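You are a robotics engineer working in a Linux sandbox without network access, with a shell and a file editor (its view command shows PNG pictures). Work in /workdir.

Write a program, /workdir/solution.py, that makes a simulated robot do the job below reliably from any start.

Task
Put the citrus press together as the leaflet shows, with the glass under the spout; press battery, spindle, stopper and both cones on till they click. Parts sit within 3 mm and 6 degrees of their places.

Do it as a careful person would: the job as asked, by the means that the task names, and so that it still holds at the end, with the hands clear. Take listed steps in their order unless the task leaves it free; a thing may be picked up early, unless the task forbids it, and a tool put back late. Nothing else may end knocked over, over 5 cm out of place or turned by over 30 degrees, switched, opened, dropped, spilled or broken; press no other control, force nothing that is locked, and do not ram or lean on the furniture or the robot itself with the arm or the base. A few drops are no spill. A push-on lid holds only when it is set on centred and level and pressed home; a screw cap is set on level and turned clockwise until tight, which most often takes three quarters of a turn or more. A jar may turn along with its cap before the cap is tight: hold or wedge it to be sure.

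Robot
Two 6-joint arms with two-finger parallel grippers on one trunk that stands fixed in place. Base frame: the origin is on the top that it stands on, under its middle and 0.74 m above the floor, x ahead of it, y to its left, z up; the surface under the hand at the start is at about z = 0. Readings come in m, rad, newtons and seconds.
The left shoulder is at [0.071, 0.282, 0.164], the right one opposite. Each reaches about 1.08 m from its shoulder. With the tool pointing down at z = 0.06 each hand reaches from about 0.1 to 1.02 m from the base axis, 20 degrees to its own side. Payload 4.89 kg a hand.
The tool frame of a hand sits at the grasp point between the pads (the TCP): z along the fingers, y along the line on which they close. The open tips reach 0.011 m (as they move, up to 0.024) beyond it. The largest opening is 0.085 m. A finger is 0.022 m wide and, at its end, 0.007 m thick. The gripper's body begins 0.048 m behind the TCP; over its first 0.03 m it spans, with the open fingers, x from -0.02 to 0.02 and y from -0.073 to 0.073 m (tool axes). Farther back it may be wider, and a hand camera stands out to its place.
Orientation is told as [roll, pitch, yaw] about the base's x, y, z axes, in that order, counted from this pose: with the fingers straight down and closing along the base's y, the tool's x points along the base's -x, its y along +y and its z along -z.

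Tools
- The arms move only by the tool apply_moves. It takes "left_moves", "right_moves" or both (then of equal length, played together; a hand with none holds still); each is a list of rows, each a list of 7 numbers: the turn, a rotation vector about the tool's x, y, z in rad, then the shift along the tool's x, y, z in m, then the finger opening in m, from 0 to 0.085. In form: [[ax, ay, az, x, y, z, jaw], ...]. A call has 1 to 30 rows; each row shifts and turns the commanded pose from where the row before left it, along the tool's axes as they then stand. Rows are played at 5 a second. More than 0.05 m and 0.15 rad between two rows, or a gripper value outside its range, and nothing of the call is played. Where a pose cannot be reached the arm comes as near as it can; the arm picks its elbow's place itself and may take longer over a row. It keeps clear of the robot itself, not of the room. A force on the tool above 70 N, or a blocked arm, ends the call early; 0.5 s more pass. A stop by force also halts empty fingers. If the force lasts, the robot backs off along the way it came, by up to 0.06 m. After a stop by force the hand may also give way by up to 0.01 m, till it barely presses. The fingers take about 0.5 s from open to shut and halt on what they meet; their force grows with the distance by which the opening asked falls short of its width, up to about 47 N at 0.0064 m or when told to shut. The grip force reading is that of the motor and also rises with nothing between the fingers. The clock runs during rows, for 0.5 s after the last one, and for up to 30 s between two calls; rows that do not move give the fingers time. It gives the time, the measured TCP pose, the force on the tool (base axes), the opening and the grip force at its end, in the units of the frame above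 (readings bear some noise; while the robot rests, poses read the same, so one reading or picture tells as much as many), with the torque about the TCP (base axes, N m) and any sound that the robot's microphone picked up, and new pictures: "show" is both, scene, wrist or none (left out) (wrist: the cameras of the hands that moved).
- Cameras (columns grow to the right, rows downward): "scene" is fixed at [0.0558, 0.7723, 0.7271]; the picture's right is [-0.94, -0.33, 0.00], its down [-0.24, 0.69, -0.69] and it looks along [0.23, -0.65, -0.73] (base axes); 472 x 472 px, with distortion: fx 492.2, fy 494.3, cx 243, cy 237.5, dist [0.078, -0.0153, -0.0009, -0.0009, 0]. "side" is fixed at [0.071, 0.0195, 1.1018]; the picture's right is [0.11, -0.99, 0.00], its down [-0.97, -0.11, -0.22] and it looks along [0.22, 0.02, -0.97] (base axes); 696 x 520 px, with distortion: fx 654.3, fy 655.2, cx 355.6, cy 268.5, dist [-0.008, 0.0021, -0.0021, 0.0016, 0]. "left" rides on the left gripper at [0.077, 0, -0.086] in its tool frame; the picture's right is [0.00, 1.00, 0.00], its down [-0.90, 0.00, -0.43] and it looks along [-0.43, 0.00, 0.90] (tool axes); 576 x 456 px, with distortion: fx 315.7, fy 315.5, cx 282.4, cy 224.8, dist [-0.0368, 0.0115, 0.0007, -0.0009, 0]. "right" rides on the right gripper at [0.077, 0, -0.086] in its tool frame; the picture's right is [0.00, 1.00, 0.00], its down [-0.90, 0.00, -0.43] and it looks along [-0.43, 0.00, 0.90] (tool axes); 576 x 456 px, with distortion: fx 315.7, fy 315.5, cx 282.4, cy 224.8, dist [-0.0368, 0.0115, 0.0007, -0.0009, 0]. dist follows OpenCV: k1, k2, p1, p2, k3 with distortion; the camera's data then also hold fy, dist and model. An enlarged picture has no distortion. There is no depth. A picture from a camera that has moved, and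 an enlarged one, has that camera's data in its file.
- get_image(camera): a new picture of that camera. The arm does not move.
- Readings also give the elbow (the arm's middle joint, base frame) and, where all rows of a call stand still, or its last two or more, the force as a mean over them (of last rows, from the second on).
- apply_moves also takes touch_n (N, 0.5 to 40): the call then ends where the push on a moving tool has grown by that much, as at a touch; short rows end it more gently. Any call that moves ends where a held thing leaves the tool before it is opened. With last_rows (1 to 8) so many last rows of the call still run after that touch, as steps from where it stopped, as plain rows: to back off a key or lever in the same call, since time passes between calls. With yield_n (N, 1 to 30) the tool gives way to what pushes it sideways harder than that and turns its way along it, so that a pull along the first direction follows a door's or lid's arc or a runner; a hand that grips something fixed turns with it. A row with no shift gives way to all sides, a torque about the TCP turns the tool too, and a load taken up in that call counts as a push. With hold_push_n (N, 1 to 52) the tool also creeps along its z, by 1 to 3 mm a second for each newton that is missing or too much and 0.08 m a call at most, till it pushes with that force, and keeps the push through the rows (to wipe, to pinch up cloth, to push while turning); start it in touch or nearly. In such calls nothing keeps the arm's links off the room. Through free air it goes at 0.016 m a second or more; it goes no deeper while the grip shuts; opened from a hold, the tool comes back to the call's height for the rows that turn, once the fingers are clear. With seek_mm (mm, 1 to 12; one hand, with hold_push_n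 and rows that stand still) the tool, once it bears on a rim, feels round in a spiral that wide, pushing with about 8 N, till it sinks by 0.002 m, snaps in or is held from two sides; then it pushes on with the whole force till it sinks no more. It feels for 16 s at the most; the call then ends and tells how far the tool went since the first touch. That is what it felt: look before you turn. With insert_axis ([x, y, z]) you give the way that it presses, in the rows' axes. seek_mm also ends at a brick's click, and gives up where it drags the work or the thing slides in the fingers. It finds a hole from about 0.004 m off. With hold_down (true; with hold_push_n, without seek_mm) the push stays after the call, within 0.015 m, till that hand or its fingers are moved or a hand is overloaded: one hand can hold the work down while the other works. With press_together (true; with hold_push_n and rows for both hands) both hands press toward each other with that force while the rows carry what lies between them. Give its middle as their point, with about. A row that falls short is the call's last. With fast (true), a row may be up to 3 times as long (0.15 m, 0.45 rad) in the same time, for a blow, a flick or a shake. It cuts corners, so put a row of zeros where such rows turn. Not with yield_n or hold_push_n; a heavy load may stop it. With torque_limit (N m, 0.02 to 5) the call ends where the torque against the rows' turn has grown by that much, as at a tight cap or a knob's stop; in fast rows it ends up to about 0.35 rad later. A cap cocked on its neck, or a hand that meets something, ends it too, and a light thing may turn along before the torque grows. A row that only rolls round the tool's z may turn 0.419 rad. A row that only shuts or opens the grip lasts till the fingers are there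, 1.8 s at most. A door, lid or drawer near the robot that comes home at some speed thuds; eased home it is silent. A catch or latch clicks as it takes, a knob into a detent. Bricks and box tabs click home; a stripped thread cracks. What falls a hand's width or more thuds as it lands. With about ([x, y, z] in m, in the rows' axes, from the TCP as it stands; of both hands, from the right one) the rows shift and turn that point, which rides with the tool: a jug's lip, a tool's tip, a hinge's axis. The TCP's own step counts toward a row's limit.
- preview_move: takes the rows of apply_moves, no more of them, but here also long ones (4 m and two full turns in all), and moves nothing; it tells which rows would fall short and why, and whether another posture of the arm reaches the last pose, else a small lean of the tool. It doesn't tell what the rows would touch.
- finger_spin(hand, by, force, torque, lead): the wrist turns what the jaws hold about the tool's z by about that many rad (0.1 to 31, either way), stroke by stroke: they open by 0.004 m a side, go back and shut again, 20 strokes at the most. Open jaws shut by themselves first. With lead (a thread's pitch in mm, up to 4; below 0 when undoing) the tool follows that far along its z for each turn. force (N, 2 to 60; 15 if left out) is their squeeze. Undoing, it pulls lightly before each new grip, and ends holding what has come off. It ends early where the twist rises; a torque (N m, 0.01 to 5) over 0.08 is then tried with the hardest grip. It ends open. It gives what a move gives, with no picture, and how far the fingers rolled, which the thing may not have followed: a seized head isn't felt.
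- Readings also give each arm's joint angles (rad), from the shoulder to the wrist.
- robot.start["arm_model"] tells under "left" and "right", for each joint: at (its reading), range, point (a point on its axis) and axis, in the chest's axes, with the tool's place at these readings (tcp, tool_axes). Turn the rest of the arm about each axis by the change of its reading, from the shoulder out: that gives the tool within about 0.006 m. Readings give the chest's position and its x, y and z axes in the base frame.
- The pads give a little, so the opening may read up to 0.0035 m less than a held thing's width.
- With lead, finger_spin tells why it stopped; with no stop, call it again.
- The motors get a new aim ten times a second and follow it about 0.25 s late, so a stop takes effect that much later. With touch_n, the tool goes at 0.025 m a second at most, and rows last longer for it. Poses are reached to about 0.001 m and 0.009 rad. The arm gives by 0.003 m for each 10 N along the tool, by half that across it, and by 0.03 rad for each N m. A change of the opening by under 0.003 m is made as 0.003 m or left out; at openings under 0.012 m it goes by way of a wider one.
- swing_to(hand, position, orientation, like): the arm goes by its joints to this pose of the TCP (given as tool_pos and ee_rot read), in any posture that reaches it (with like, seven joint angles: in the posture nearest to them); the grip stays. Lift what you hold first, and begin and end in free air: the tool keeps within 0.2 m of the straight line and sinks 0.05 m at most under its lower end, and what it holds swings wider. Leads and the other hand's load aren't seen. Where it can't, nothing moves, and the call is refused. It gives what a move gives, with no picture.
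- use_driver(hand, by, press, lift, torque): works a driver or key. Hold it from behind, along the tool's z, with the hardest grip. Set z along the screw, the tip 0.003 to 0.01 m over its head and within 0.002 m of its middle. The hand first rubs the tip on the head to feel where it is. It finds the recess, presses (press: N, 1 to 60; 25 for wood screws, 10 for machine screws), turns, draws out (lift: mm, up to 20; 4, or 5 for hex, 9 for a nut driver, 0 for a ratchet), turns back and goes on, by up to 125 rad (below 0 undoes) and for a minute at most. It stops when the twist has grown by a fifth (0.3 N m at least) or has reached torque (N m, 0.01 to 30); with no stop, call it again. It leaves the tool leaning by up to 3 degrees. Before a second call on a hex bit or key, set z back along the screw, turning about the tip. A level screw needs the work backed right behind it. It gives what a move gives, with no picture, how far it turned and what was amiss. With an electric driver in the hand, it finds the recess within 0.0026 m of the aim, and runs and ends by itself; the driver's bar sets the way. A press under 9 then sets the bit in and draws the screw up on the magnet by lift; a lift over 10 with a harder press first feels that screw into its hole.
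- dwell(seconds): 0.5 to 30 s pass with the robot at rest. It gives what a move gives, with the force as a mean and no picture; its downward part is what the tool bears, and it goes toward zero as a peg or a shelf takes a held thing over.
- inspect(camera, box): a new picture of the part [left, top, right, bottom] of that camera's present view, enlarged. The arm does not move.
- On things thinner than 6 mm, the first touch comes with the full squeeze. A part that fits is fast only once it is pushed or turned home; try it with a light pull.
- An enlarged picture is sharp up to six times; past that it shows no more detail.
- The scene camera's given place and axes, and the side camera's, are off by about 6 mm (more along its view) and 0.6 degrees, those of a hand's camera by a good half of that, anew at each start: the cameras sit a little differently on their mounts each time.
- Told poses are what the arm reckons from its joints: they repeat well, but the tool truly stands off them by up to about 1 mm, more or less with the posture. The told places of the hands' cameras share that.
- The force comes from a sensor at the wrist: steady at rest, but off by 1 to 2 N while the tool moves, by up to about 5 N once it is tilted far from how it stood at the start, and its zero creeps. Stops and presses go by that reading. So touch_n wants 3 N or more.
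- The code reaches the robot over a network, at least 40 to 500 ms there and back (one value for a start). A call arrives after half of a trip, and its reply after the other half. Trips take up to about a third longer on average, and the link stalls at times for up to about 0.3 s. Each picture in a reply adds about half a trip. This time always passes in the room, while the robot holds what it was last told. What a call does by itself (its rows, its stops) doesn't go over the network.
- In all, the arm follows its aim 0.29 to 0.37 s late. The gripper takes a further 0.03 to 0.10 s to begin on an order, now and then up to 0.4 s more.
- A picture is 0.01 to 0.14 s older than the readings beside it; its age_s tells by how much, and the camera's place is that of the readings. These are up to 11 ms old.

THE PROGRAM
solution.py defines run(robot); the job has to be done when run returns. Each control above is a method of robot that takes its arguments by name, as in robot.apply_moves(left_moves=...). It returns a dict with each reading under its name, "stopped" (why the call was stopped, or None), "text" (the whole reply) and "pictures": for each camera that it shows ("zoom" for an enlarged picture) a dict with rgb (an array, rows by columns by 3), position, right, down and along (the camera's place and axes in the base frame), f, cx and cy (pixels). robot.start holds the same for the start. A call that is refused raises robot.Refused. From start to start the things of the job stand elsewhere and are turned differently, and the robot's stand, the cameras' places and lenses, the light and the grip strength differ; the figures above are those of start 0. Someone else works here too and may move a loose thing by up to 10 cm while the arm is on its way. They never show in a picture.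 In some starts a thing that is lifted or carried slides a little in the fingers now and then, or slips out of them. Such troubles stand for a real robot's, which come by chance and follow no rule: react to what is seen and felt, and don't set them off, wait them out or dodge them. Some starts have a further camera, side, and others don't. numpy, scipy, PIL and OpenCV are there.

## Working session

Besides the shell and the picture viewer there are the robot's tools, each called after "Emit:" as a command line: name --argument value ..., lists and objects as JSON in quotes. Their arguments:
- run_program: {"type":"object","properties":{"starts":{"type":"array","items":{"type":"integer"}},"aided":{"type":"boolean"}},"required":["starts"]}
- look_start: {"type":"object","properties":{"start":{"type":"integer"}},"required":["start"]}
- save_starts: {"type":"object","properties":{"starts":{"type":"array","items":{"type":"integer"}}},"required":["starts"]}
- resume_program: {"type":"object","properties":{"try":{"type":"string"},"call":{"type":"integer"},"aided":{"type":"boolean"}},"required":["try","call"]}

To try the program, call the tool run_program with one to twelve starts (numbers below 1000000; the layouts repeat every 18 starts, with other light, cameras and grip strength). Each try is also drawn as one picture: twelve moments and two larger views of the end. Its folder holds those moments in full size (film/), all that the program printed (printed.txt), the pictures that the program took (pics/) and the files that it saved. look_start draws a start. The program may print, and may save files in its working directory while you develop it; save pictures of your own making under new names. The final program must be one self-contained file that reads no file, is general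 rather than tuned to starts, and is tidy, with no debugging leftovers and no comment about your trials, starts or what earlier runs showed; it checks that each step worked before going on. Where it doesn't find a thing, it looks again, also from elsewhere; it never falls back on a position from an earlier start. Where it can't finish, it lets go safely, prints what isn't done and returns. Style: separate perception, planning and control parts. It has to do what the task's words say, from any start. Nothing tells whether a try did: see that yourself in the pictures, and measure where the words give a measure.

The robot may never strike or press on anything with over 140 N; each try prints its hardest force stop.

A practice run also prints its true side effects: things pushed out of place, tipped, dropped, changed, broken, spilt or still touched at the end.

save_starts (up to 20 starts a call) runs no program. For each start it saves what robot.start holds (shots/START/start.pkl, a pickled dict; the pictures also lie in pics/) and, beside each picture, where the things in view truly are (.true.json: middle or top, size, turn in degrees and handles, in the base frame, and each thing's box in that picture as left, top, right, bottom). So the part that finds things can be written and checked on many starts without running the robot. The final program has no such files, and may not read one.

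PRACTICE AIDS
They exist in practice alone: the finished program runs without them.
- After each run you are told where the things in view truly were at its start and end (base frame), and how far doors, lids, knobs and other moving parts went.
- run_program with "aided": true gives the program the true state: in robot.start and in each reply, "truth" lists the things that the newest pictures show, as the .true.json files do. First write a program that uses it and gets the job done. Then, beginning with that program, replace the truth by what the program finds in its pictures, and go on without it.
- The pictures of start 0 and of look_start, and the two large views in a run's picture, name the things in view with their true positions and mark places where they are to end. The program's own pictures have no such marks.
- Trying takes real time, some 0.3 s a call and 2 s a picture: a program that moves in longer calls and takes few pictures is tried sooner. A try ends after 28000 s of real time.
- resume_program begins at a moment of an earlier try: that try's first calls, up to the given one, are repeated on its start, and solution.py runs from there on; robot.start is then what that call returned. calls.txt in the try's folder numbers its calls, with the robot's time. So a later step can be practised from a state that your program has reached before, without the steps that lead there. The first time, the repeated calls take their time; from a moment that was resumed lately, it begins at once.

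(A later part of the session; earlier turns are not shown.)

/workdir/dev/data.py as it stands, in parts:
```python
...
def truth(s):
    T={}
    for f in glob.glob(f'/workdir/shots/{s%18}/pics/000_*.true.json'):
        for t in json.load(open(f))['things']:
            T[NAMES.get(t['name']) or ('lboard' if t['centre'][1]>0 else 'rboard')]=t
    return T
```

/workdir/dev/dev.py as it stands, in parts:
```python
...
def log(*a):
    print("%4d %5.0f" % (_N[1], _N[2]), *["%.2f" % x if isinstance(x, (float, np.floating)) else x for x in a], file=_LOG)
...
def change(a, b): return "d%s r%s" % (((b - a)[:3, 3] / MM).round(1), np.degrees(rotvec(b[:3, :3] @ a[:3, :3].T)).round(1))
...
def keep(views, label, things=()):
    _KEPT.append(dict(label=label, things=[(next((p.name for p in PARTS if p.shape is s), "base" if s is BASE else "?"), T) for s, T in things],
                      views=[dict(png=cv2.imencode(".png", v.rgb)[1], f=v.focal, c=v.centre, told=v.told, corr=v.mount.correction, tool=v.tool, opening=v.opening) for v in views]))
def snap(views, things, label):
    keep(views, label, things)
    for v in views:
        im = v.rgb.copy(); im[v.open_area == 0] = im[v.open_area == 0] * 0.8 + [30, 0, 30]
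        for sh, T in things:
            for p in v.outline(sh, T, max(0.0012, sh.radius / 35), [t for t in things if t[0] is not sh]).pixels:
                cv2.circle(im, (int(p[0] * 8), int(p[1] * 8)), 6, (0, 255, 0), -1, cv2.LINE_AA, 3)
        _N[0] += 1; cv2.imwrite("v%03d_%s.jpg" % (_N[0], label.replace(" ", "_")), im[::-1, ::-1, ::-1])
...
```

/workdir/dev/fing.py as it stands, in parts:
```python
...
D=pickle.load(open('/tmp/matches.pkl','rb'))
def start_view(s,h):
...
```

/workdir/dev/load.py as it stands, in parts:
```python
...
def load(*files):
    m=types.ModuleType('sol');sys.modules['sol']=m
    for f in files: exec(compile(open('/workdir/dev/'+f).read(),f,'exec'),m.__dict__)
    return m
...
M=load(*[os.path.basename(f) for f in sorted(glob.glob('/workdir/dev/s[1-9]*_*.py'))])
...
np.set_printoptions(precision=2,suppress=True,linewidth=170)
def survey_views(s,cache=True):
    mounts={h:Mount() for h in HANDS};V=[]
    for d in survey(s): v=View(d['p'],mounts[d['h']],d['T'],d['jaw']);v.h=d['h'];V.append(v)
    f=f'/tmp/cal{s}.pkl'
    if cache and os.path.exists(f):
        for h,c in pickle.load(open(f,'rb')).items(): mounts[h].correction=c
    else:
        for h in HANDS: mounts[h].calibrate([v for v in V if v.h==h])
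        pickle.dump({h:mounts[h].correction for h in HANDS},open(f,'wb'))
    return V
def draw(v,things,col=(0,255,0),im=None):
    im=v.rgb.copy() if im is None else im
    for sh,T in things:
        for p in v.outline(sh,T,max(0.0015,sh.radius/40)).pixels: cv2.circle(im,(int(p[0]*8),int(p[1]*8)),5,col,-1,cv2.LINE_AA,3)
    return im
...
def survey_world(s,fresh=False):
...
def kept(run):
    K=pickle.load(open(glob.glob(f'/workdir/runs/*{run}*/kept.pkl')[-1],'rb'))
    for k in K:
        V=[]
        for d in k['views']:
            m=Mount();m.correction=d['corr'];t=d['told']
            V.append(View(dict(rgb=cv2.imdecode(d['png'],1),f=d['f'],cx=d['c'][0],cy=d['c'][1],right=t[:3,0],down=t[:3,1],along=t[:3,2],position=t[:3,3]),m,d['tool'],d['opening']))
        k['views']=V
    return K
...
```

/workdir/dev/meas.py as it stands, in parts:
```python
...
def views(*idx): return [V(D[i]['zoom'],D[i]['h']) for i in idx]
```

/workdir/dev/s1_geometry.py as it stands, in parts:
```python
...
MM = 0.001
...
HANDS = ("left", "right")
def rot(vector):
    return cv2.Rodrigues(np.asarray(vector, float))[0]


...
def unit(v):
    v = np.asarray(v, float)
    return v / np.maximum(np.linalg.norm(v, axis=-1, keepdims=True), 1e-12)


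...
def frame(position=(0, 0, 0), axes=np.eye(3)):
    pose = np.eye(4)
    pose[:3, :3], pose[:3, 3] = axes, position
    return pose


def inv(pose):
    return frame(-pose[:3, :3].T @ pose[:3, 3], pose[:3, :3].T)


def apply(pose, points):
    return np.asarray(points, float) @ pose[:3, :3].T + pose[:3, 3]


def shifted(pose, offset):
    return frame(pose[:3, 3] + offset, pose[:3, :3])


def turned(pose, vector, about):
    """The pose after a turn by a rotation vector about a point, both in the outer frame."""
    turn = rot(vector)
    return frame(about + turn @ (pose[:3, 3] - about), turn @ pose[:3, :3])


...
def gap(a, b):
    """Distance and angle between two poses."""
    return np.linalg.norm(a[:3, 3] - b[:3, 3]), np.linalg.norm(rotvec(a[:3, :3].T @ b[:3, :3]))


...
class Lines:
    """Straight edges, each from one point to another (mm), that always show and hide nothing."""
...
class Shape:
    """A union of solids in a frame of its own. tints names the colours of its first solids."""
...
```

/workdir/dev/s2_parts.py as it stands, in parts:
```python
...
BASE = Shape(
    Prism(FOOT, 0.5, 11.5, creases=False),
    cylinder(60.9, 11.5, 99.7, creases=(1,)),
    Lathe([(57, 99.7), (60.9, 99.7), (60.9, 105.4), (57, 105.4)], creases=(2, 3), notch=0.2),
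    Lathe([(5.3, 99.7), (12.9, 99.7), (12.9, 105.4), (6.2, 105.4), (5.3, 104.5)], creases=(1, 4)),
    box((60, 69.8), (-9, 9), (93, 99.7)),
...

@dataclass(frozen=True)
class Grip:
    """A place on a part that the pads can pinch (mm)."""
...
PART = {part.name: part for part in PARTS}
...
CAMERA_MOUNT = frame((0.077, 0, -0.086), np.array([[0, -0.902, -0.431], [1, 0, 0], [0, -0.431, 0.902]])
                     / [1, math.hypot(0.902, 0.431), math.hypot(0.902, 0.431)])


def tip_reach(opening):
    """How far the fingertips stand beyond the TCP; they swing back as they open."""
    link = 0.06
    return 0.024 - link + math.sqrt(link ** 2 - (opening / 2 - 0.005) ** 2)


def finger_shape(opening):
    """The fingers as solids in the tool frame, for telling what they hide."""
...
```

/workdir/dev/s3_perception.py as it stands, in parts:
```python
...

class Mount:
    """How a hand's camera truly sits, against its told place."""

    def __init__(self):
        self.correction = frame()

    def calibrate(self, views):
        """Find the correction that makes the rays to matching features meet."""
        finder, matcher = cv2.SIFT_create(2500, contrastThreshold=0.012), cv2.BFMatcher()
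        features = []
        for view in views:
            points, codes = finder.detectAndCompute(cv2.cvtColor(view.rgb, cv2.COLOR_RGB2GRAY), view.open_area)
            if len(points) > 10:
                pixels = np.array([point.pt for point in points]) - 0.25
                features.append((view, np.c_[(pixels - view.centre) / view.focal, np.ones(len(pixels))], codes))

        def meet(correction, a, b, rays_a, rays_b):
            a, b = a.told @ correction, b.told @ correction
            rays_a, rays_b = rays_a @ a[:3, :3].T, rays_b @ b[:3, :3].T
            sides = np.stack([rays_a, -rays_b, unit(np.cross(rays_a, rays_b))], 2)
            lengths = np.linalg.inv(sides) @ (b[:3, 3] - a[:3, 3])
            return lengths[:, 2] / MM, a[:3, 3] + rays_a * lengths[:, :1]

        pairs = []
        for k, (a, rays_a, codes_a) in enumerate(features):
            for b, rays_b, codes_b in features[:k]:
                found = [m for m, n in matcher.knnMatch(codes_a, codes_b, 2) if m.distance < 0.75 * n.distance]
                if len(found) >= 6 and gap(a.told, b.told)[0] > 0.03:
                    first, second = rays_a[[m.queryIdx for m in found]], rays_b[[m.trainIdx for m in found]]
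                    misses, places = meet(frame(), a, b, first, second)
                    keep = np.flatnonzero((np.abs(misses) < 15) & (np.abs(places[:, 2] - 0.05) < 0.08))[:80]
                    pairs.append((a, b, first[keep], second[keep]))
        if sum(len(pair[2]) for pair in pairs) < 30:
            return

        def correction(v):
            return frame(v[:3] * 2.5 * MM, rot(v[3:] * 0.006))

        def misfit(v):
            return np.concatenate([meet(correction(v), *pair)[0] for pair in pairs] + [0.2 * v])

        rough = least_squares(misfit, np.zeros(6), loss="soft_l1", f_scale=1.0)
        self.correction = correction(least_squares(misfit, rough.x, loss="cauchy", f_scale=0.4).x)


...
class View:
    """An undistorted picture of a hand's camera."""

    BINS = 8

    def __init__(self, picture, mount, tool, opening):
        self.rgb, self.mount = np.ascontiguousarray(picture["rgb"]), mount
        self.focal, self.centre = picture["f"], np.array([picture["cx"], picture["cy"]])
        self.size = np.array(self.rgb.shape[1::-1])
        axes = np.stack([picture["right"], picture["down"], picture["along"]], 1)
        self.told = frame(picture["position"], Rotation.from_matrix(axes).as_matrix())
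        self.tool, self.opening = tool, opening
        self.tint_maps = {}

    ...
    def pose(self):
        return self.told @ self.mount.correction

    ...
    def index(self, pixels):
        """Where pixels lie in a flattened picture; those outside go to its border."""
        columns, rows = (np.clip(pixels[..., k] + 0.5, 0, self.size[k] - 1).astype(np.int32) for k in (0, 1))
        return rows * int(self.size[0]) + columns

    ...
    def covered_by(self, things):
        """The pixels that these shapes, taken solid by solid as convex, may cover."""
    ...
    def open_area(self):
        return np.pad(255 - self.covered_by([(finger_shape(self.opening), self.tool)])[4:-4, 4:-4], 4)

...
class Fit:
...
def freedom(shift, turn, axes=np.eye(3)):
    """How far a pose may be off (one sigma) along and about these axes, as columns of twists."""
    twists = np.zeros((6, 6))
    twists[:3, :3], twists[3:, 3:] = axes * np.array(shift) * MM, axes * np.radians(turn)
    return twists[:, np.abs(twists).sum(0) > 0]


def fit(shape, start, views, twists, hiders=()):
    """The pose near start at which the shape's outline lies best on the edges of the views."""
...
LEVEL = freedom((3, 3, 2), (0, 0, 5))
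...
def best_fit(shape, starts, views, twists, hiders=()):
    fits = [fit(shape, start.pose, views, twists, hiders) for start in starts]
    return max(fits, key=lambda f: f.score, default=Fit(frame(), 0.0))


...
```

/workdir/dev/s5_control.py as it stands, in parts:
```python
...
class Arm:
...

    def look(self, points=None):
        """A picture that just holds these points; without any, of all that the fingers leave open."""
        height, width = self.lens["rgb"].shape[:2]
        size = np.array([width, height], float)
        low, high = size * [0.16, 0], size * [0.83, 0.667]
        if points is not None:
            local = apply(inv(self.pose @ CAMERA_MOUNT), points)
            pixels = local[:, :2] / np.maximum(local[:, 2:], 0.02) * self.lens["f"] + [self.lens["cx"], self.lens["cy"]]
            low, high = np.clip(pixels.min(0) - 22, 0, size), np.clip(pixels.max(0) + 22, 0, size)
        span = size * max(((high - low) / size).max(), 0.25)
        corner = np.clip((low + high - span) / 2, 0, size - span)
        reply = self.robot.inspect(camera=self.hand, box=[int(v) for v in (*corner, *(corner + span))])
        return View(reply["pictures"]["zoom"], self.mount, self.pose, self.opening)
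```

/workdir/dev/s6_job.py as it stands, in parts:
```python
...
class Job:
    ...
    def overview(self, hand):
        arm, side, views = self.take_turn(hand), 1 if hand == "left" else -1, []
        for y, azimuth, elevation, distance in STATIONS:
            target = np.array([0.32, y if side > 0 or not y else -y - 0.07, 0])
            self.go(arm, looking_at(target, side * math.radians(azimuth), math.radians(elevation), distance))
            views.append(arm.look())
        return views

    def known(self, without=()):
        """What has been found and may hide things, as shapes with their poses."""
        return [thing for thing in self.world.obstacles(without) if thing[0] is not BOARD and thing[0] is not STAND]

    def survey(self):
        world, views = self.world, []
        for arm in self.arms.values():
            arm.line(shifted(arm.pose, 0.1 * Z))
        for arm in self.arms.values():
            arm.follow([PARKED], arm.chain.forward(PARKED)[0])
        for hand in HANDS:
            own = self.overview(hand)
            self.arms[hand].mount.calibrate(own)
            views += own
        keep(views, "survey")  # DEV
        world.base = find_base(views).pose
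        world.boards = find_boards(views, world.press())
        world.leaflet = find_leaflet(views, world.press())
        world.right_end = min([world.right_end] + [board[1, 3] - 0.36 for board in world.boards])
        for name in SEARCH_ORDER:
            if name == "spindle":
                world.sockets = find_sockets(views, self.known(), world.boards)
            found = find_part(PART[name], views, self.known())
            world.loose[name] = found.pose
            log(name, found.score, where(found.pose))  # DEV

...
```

```bash
cd /workdir/dev && cat > /tmp/b.py <<'E'
from fing import *
p=[1.36,6.55,-26.39,10.84,-10.8]
def pads(p,half=42.55):
    a,b,back,tip,far=p;L=[]
    for s in (1,-1):
        L+=[((11,s*(half+a),back+1),(11,s*(half+a),7)),((11,s*(half+b),back+1),(11,s*(half+b),7)),
            ((11,s*(half+a+.7),back),(11,s*(half+b-.7),back)),((far,s*half,back+1),(far,s*half,7)),((-6,s*half,tip),(6,s*half,tip))]
    return Shape(Lines(*L))
PADS=pads(p)
def meet(c,a,b,ra,rb):
    a,b=a@c,b@c;ra,rb=ra@a[:3,:3].T,rb@b[:3,:3].T
    L=np.linalg.inv(np.stack([ra,-rb,unit(np.cross(ra,rb))],2))@(b[:3,3]-a[:3,3])
    return L[:,2]/MM,(a[:3,3]+ra*L[:,:1])/MM
SEEN={}
for k in D:
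    v=start_view(*k);f=fit(PADS,frame(),[v],freedom((2,2,2),(.3,.3,.3)))
    SEEN[k]=apply(inv(v.pose)@f.pose,PADS.middle)
    assert f.score>.8
pickle.dump(SEEN,open('/tmp/seen.pkl','wb'))
out={}
for (s,h),(P,c) in D.items():
    V=[v for v in survey_views(s) if v.h==h];row=[]
    for mode in ('told','tool'):
      for dx in (0,0.9):
        poses=[v.told if mode=='told' else v.tool@CAMERA_MOUNT for v in V];pairs=[]
        for k,j,_,_,ra,rb in P:
            m,pl=meet(c,poses[k],poses[j],ra,rb);keep=np.flatnonzero((np.abs(m)<3)&(np.abs(pl[:,2]-50)<80))[:80];pairs.append((poses[k],poses[j],ra[keep],rb[keep]))
        anchor=apply(inv(CAMERA_MOUNT),PADS.middle+dx*MM*X)
        def corr(v): R=rot(v*.006);return frame(anchor-R@SEEN[s,h],R)
        def mis(v): return np.concatenate([meet(corr(v),*q)[0] for q in pairs]+[.2*v])
        r=least_squares(mis,np.zeros(3),loss='soft_l1',f_scale=.5);row.append(np.mean(np.abs(r.fun)))
        out[s,h,mode,dx]=(corr(r.x),row[-1])
for mode in ('told','tool'):
    for dx in (0,.9): print(mode,dx,np.mean([out[s,h,mode,dx][1] for s,h in D]))
pickle.dump(out,open('/tmp/out.pkl','wb'))
E
./r /tmp/b.py
cat > /tmp/c.py <<'E'
from fing import *
out=pickle.load(open('/tmp/out.pkl','rb'));res={}
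for s in range(18,36):
    V=survey_views(s);w=survey_world(s);T=truth(s)
    for h in HANDS:
        vs=[v for v in V if v.h==h];told=[v.told for v in vs]
        res[s,h,'d']=np.mean([(v.told-v.tool@CAMERA_MOUNT)[:3,3] for v in vs],0)/MM
        names=[n for n in (('seal ring','stopper','sieve') if h=='left' else ('drip dish','small cone','large cone','glass')) if n in T and T[n]['tilt']==0]
        for mode in ('told','tool'):
            for v,t in zip(vs,told): v.told=t if mode=='told' else v.tool@CAMERA_MOUNT
            vs[0].mount.correction=out[s,h,mode,0][0];E=[]
            for n in names:
                f=fit(PART[n].shape,w.loose[n],vs,LEVEL);E.append((f.pose[:3,3]-[*T[n]['centre'][:2],T[n]['foot_top_z'][0]])/MM)
            f=fit(BASE,w.base,vs,LEVEL,);b=(apply(f.pose,[.0215,0,0])-[*T['base']['centre'][:2],T['base']['foot_top_z'][0]])/MM
            res[s,h,mode]=np.r_[np.median(E,0) if E else np.full(3,np.nan),b]
pickle.dump(res,open('/tmp/res.pkl','wb'))
for h in HANDS:
  d=np.array([res[s,h,'d'] for s in range(18,36)]);print(h,'d',d.mean(0),d.std(0))
  for mode in ('told','tool'):
    E=np.array([res[s,h,mode] for s in range(18,36)]);ok=~np.isnan(E[:,0])
    print(h,mode,'mean',E[ok].mean(0),'std',E[ok].std(0),'slope',np.array([np.polyfit(d[ok,k%3],E[ok,k],1)[0] for k in range(6)]))
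E
./r /tmp/c.py
```

```text
told 0 0.7901976831422233
told 0.9 0.7807123617044485
tool 0 0.8416923222027708
tool 0.9 0.8401999960215492
left d [-0.14 -0.19 -0.74] [0.78 0.79 0.13]
left told mean [-0.46 -0.32 -1.05 -0.39 -0.34 -0.81] std [0.98 0.83 0.41 1.06 0.98 0.3 ] slope [ 0.96  0.58 -0.34  1.04  0.96  0.31]
left tool mean [-0.16 -0.17  0.5   0.04  0.14  0.55] std [0.51 0.48 0.42 0.62 0.63 0.39] slope [-0.02  0.01  0.23 -0.23  0.38  0.33]
right d [-0.05  0.07 -0.35] [0.44 0.56 0.54]
right told mean [-0.17  0.22 -0.27 -0.27 -0.04 -0.01] std [0.65 0.72 0.74 0.66 0.74 0.67] slope [1.04 0.6  0.87 0.87 0.75 0.87]
right tool mean [-0.06  0.24  0.65 -0.07 -0.25  0.83] std [0.45 0.47 0.53 0.62 0.56 0.46] slope [ 0.16 -0.19  0.3  -0.24  0.14 -0.11]
```

```bash
cd /workdir/dev && python3 - <<'E'
s=open('s2_parts.py').read()
s=s.replace('''def tip_reach(opening):''','''PAD_EDGES = Shape(Lines(*[[(x, side * y, z) for x, y, z in ends] for side in (1, -1) for ends in (
    ((11, 43.9, -25.4), (11, 43.9, 7)), ((11, 49.1, -25.4), (11, 49.1, 7)), ((11, 44.6, -26.4), (11, 48.4, -26.4)),
    ((-10.8, 42.55, -25.4), (-10.8, 42.55, 7)), ((-6, 42.55, 10.85), (6, 42.55, 10.85)))]))     # with the jaws open


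def tip_reach(opening):''').replace('''math.hypot(0.902, 0.431)])


PAD''','''math.hypot(0.902, 0.431)])
PAD''')
open('s2_parts.py','w').write(s)
s=open('s3_perception.py').read()
a=s.index('class Mount:');b=s.index('@dataclass\nclass Outline')
s=s[:a]+'''class Mount:
    """How a hand's camera truly sits on the tool."""

    def __init__(self):
        self.pose = CAMERA_MOUNT
        self.anchored = False

    def anchor(self, view):
        """Shift the camera so that it sees the open fingers' pads where they are."""
        axes = view.pose[:3, :3]
        starts = [Fit(shifted(view.tool, along * MM * axes[:, 2]), 0) for along in (0, -7, 7)]
        found = best_fit(PAD_EDGES, starts, [view], freedom((3, 3, 4), (0.3, 0.3, 0.3), axes))
        log("pads", found.score, change(frame(), inv(view.tool) @ found.pose))  # DEV
        if found.score > 0.65:
            self.pose, self.anchored = inv(found.pose) @ view.pose, True

    def align(self, views):
        """Turn the camera about the pads so that the rays to matching features meet."""
        finder, matcher = cv2.SIFT_create(2500, contrastThreshold=0.012), cv2.BFMatcher()
        features = []
        for view in views:
            points, codes = finder.detectAndCompute(cv2.cvtColor(view.rgb, cv2.COLOR_RGB2GRAY), view.open_area)
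            if len(points) > 10:
                pixels = np.array([point.pt for point in points]) - 0.25
                features.append((view, np.c_[(pixels - view.centre) / view.focal, np.ones(len(pixels))], codes))

        def meet(mount, a, b, rays_a, rays_b):
            a, b = a.tool @ mount, b.tool @ mount
            rays_a, rays_b = rays_a @ a[:3, :3].T, rays_b @ b[:3, :3].T
            sides = np.stack([rays_a, -rays_b, unit(np.cross(rays_a, rays_b))], 2)
            lengths = np.linalg.inv(sides) @ (b[:3, 3] - a[:3, 3])
            return lengths[:, 2] / MM, a[:3, 3] + rays_a * lengths[:, :1]

        pairs = []
        for k, (a, rays_a, codes_a) in enumerate(features):
            for b, rays_b, codes_b in features[:k]:
                found = [m for m, n in matcher.knnMatch(codes_a, codes_b, 2) if m.distance < 0.75 * n.distance]
                if len(found) >= 6 and gap(a.tool, b.tool)[0] > 0.03:
                    first, second = rays_a[[m.queryIdx for m in found]], rays_b[[m.trainIdx for m in found]]
                    misses, places = meet(self.pose, a, b, first, second)
                    keep = np.flatnonzero((np.abs(misses) < 12) & (np.abs(places[:, 2] - 0.05) < 0.08))[:80]
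                    pairs.append((a, b, first[keep], second[keep]))
        if sum(len(pair[2]) for pair in pairs) < 30:
            return

        def mount(v):
            play = 0.1 * MM if self.anchored else 3 * MM
            return shifted(turned(self.pose, v[3:] * 0.006, PAD_EDGES.middle), v[:3] * play)

        def misfit(v):
            return np.concatenate([meet(mount(v), *pair)[0] for pair in pairs] + [0.3 * v])

        rough = least_squares(misfit, np.zeros(6), loss="soft_l1", f_scale=1.0)
        fine = least_squares(misfit, rough.x, loss="cauchy", f_scale=0.4)
        log("align", len(fine.fun), np.median(np.abs(fine.fun)), change(CAMERA_MOUNT, mount(fine.x)))  # DEV
        self.pose = mount(fine.x)


'''+s[b:]
s=s.replace('''    """An undistorted picture of a hand's camera."""
''','''    """An undistorted picture of a hand's camera. The fingers are masked unless opening is None."""
''')
s=s.replace('''        axes = np.stack([picture["right"], picture["down"], picture["along"]], 1)
        self.told = frame(picture["position"], Rotation.from_matrix(axes).as_matrix())
''','')
s=s.replace("        return self.told @ self.mount.correction","        return self.tool @ self.mount.pose")
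s=s.replace('''        return np.pad(255 - self.covered_by([(finger_shape(self.opening), self.tool)])[4:-4, 4:-4], 4)''','''        fingers = [] if self.opening is None else [(finger_shape(self.opening), self.tool)]
        return np.pad(255 - self.covered_by(fingers)[4:-4, 4:-4], 4)''')
open('s3_perception.py','w').write(s)

s=open('s5_control.py').read()
s=s.replace('''    def look(self, points=None):
        """A picture that just holds these points; without any, of all that the fingers leave open."""
''','''    def rest(self):
        """Stand still until the readings are steady."""
        self.play([self.aim] * 2)

    def look(self, points=None, masked=True):
        """A picture that just holds these points; without any, of all that the fingers leave open."""
        self.rest()
''')
s=s.replace("apply(inv(self.pose @ CAMERA_MOUNT), points)","apply(inv(self.pose @ self.mount.pose), points)")
s=s.replace('''        return View(reply["pictures"]["zoom"], self.mount, self.pose, self.opening)''','''        print({k: v for k, v in reply.items() if k != "pictures"}, file=_TR) if _N[1] < 9 else 0  # DEV
        return View(reply["pictures"]["zoom"], self.mount, self.pose, self.opening if masked else None)''')
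open('s5_control.py','w').write(s)

s=open('s6_job.py').read()
s=s.replace('''            views.append(arm.look())
''','''            views.append(arm.look())
            if not arm.mount.anchored:
                fingers = arm.look(apply(arm.pose, PAD_EDGES.points), masked=False)
                arm.mount.anchor(fingers)
                snap([fingers], [(PAD_EDGES, fingers.tool)], "pads")  # DEV
''').replace("mount.calibrate(own)","mount.align(own)")
open('s6_job.py','w').write(s)
s=open('dev.py').read()
s=s.replace("told=v.told, corr=v.mount.correction,","mount=v.mount.pose,")
open('dev.py','w').write(s)
s=open('load.py').read()
a=s.index('def survey_views');b=s.index('def draw')
s=s[:a]+'''def survey_views(s):
    mounts={h:Mount() for h in HANDS};V=[];out=pickle.load(open('/workdir/dev/mounts.pkl','rb'))
    for d in survey(s): v=View(d['p'],mounts[d['h']],d['T'],d['jaw']);v.h=d['h'];V.append(v)
    for h in HANDS: mounts[h].pose=CAMERA_MOUNT@out[s,h,'tool',0][0]
    return V
M.log=M.snap=M.keep=M.change=M.where=M.show_transfer=lambda *a,**k:None
'''+s[b:]
s=s.replace('''m=Mount();m.correction=d['corr'];t=d['told']''','''m=Mount();m.pose=d['mount']''').replace(",right=t[:3,0],down=t[:3,1],along=t[:3,2],position=t[:3,3]","")
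open('load.py','w').write(s)
E
cp /tmp/out.pkl mounts.pkl; ./build.sh dev.py
```

```text
1802 ../solution.py
```

Emit:
run_program --starts '[29]'

```text
start 29: the program ran to its end; ended at 406 s after 198 calls; force stops 0; side effects: none; picture: runs/008_start29/film.png
truly, at the start (base frame, m): citrus press base middle [0.297, -0.076, 0.053], turned 158.0 degrees; drip dish middle [0.243, -0.37, 0.015], turned -127.0 degrees; juice glass middle [0.455, -0.466, 0.044], turned 130.0 degrees; seal ring middle [0.243, 0.276, 0.013], turned 138.0 degrees; juice collector middle [0.38, 0.15, 0.025], turned -179.0 degrees; pulp sieve middle [0.4, 0.305, 0.022], turned -108.0 degrees; dust cover middle [0.402, -0.291, 0.039], turned -90.0 degrees; battery middle [0.27, -0.489, 0.04], turned -90.0 degrees; drive spindle middle [0.298, 0.243, 0.016], turned 23.0 degrees; spout stopper middle [0.257, 0.062, 0.02], turned -90.0 degrees; small cone middle [0.305, -0.242, 0.027], turned 92.0 degrees; large cone middle [0.204, -0.265, 0.03], turned -136.0 degrees; citrus press leaflet middle [0.587, -0.107, 0.133], turned -91.0 degrees; citrus press parts board middle [0.338, 0.204, 0.011], turned -89.0 degrees; citrus press parts board middle [0.34, -0.377, 0.004], turned -90.0 degrees
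truly, at the end (base frame, m): citrus press base middle [0.297, -0.076, 0.053], turned 158.0 degrees; drip dish middle [0.225, -0.046, 0.019], turned 12.0 degrees; juice glass middle [0.225, -0.046, 0.051], turned 165.0 degrees; seal ring middle [0.242, 0.275, 0.013], turned 137.0 degrees; juice collector middle [0.38, 0.15, 0.025], turned -179.0 degrees; pulp sieve middle [0.4, 0.305, 0.022], turned -108.0 degrees; dust cover middle [0.402, -0.291, 0.039], turned -90.0 degrees; battery middle [0.387, -0.113, 0.047], turned -23.0 degrees; drive spindle middle [0.317, -0.084, 0.119], turned 53.0 degrees; spout stopper middle [0.257, 0.062, 0.02], turned -90.0 degrees; small cone middle [0.305, -0.242, 0.027], turned 92.0 degrees; large cone middle [0.204, -0.265, 0.03], turned -136.0 degrees; citrus press leaflet middle [0.587, -0.107, 0.133], turned -91.0 degrees; citrus press parts board middle [0.338, 0.204, 0.011], turned -89.0 degrees; citrus press parts board middle [0.34, -0.377, 0.004], turned -90.0 degrees
Not done: it isn't in the hand
```

```bash
cd /workdir; cat runs/008_start29/log.txt; grep -n "^{" runs/008_start29/trace.txt | head -1 | cut -c1-900
```

```text
   7    12 pads 0.88 d[ 2.  -0.8 -1.8] r[ 0.1  0.  -0.1]
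  17    37 align 469 0.78 d[-1.8  0.5  0.6] r[-0.2 -0.1  0.1]
  21    46 pads 0.91 d[-1.3 -1.5  4.4] r[-0. -0.  0.]
  31    71 align 460 0.62 d[ 1.2  1.6 -4.5] r[0.1 0.1 0. ]
  31    71 small cone 0.61 [ 304.64 -242.68    8.49] tilt 0.0 yaw -0.0
  31    71 large cone 0.52 [ 209.17 -265.81    6.72] tilt 13.8 yaw 0.2
  31    71 battery 0.45 [ 268.74 -489.1     8.14] tilt 0.0 yaw 89.7
  31    71 seal ring 0.68 [243.49 276.35   8.21] tilt 0.0 yaw 0.0
  31    71 stopper 0.75 [257.17  61.29   7.62] tilt 0.0 yaw -0.0
  31    71 collector 0.71 [396.71 149.77   8.2 ] tilt 0.0 yaw -179.0
  31    71 sieve 0.57 [400.   305.23   7.21] tilt 0.0 yaw -0.0
  31    71 drip dish 0.64 [ 242.01 -369.91    7.69] tilt 0.0 yaw -0.0
  31    71 dust cover 0.46 [ 401.54 -291.88   10.92] tilt 0.0 yaw 0.0
  31    71 spindle 0.32 [269.44 230.89  19.  ] tilt 96.0 yaw -170.9
  31    71 glass 0.44 [ 453.47 -466.29    8.73] tilt 0.0 yaw -0.0
  31    71 ===== battery
  35   112 close look 0.43 [ 269.44 -488.84    8.18] tilt 0.0 yaw 90.1 d[0.7 0.3 0. ] r[-0.  -0.   0.4]
  35   112 plan right 0.9 w40 open 55 tilt 10/10 seat
  37   121 pre-grasp 0.72 d[ 0.3  0.5 -0.4] r[ 0. -0. -0.]
  42   132 in hand 0.61 65 d[-0.1  0.1  0.2] r[-0.1  0.2  0.1]
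  42   132 base 0.65 94 d[0.2 0.1 0.2] r[ 0.   0.  -0.2]
  44   137 in hand 0.48 64 d[0.2 0.  0.2] r[-0.1  0.4  0. ]
  44   137 base 0.59 153 d[-0.1  0.1 -0.1] r[ 0.  0. -0.]
  48   143 touch stopped in row 8 (right hand): the force on the tool changed by as much as was asked; the commanded pose now lies on the row's line, as far along as the tool got at [ 0.23  0.33 17.43] force [ 0.1 -0.2 -5.2]
  49   146 press 12 at [0.53 0.43 9.93] force [-0.1  0.2 -2.7] False
  50   148 press 20 at [-0.17  0.23  1.93] force [-0.6 -0.1  1.8] False
  51   151 press 30 at [-0.17  0.23  1.93] force [ 0.   0.4 -0.4] False
  52   153 press 42 at [-0.17  0.23  1.83] force [-0.4  0.4  0.2] False
  53   156 press 52 at [-0.17  0.23  1.83] force [-0.2  0.5  0.8] False
  60   172 seated 0.35 [-75.84  -0.6   14.97] tilt 0.5 yaw -0.0
  60   172 ===== drip dish
  65   189 close look 0.75 [ 243.07 -369.86    8.8 ] tilt 0.0 yaw -0.0 d[1.1 0.  1.1] r[ 0. -0.  0.]
  65   189 plan left 3.4 w66 open 81 tilt 8/8 seat
  67   193 pre-grasp 0.79 d[-0.3  0.1  0.2] r[0. 0. 0.]
  72   207 in hand 0.61 226 d[-0.1 -0.   0.1] r[ 0.1 -0.1 -0. ]
  72   207 base 0.52 69 d[0.3 0.7 0.7] r[0.  0.  0.5]
  74   212 in hand 0.67 225 d[ 0.  -0.1 -0. ] r[-0.2  0.1  0. ]
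  74   212 base 0.55 102 d[0.1 0.  0.1] r[0.  0.  0.1]
  78   218 touch stopped in row 4 (left hand): the force on the tool changed by as much as was asked; the commanded pose now lies on the row's line, as far along as the tool got at [ 0.21 -0.27 -0.45] force [0.1 1.1 0.8]
  85   232 seated 0.73 [99.55 -0.36 11.8 ] tilt 0.1 yaw -0.0
  85   232 ===== glass
  90   250 close look 0.72 [ 454.41 -466.16    8.64] tilt 0.0 yaw -0.0 d[ 0.9  0.1 -0.1] r[ 0. -0.  0.]
  90   250 plan right 0.6 w55 open 70 tilt 0/0 seat
  92   257 pre-grasp 0.66 d[ 0.  -0.2 -0.3] r[ 0.  0. -0.]
  97   269 in hand 0.44 164 d[-0.   0.   0.3] r[-0.  0. -0.]
  97   269 base 0.46 110 d[-1.1 -1.5 -0.4] r[ 0.   0.  -0.5]
  97   269 drip dish 0.57 251 d[ 0.4 -0.4 -0.3] r[-0.  0.  0.]
  99   274 in hand 0.44 165 d[-0.6  0.1  0. ] r[-0.2 -0.5 -0. ]
  99   274 base 0.47 189 d[-0.  -0.  -0.1] r[ 0.   0.  -0.1]
  99   274 drip dish 0.58 503 d[ 0.4 -0.4 -0.3] r[-0. -0.  0.]
 103   280 touch stopped in row 7 (right hand): the force on the tool changed by as much as was asked; the commanded pose now lies on the row's line, as far along as the tool got at [ 0.3   0.51 -0.48] force [ 0.2 -0.3  1.7]
 110   293 seated 0.57 [98.98 -0.61 14.6 ] tilt 0.1 yaw 0.0
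 110   293 ===== spindle
 115   315 close look 0.62 [269.62 230.69  20.61] tilt 96.0 yaw -171.2 d[ 0.2 -0.2  1.6] r[0.1 0.  0.6]
 115   315 plan left 5.4 w10 open 25 tilt 26/70 seat
 117   326 pre-grasp 0.57 d[ 0.3  0.3 -0.1] r[-0.  0. -0.]
 122   339 in hand 0.60 59 d[ 0.1 -0.2  0.1] r[ 0.   0.4 -0. ]
 122   339 base 0.78 70 d[0.5 2.1 0. ] r[0.  0.  0.2]
 124   343 in hand 0.65 60 d[-0.1  0.1  0.1] r[-0.   0.2  0. ]
 124   343 base 0.70 188 d[0.3 0.2 0.1] r[0. 0. 0.]
 128   350 touch stopped in row 10 (left hand): the force on the tool changed by as much as was asked; the commanded pose now lies on the row's line, as far along as the tool got at [ 0.21 -0.24  0.54] force [3.9 3.2 2. ]
 129   352 press 12 at [ 0.51 -0.04 -0.26] force [4.1 4.4 0.8] False
 130   353 press 20 at [ 1.01  0.56 -2.16] force [ 4.6  3.8 -2.5] False
 131   356 press 30 at [ 1.11  0.86 -2.66] force [3.9 4.5 0.9] False
 132   358 press 42 at [ 1.21  1.16 -2.76] force [6.3 4.3 1.5] False
 133   360 press 52 at [ 1.31  1.16 -2.56] force [6.2 4.8 1. ] False
 140   373 seated 0.72 [-0.36  0.84 88.58] tilt 0.1 yaw -0.0
 140   373 ===== seal ring
 145   390 close look 0.72 [243.87 275.75   8.34] tilt 0.0 yaw -0.0 d[ 0.4 -0.6  0.1] r[-0.  0. -0.]
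 145   390 plan right 2.3 w38 open 53 tilt 0/0 seat
 147   394 pre-grasp 0.75 d[-0.6 -0.2 -0.2] r[0. 0. 0.]
 152   405 in hand 0.00 158 d[-0.1 -0.  -0. ] r[ 0.  -0.1  0. ]
 152   405 real time 323.35
7:{'stopped': None, 'text': '1.45 times; it has an f, cx and cy of its own', '1.45 times; it has an f, cx and cy of its own': ''}
```

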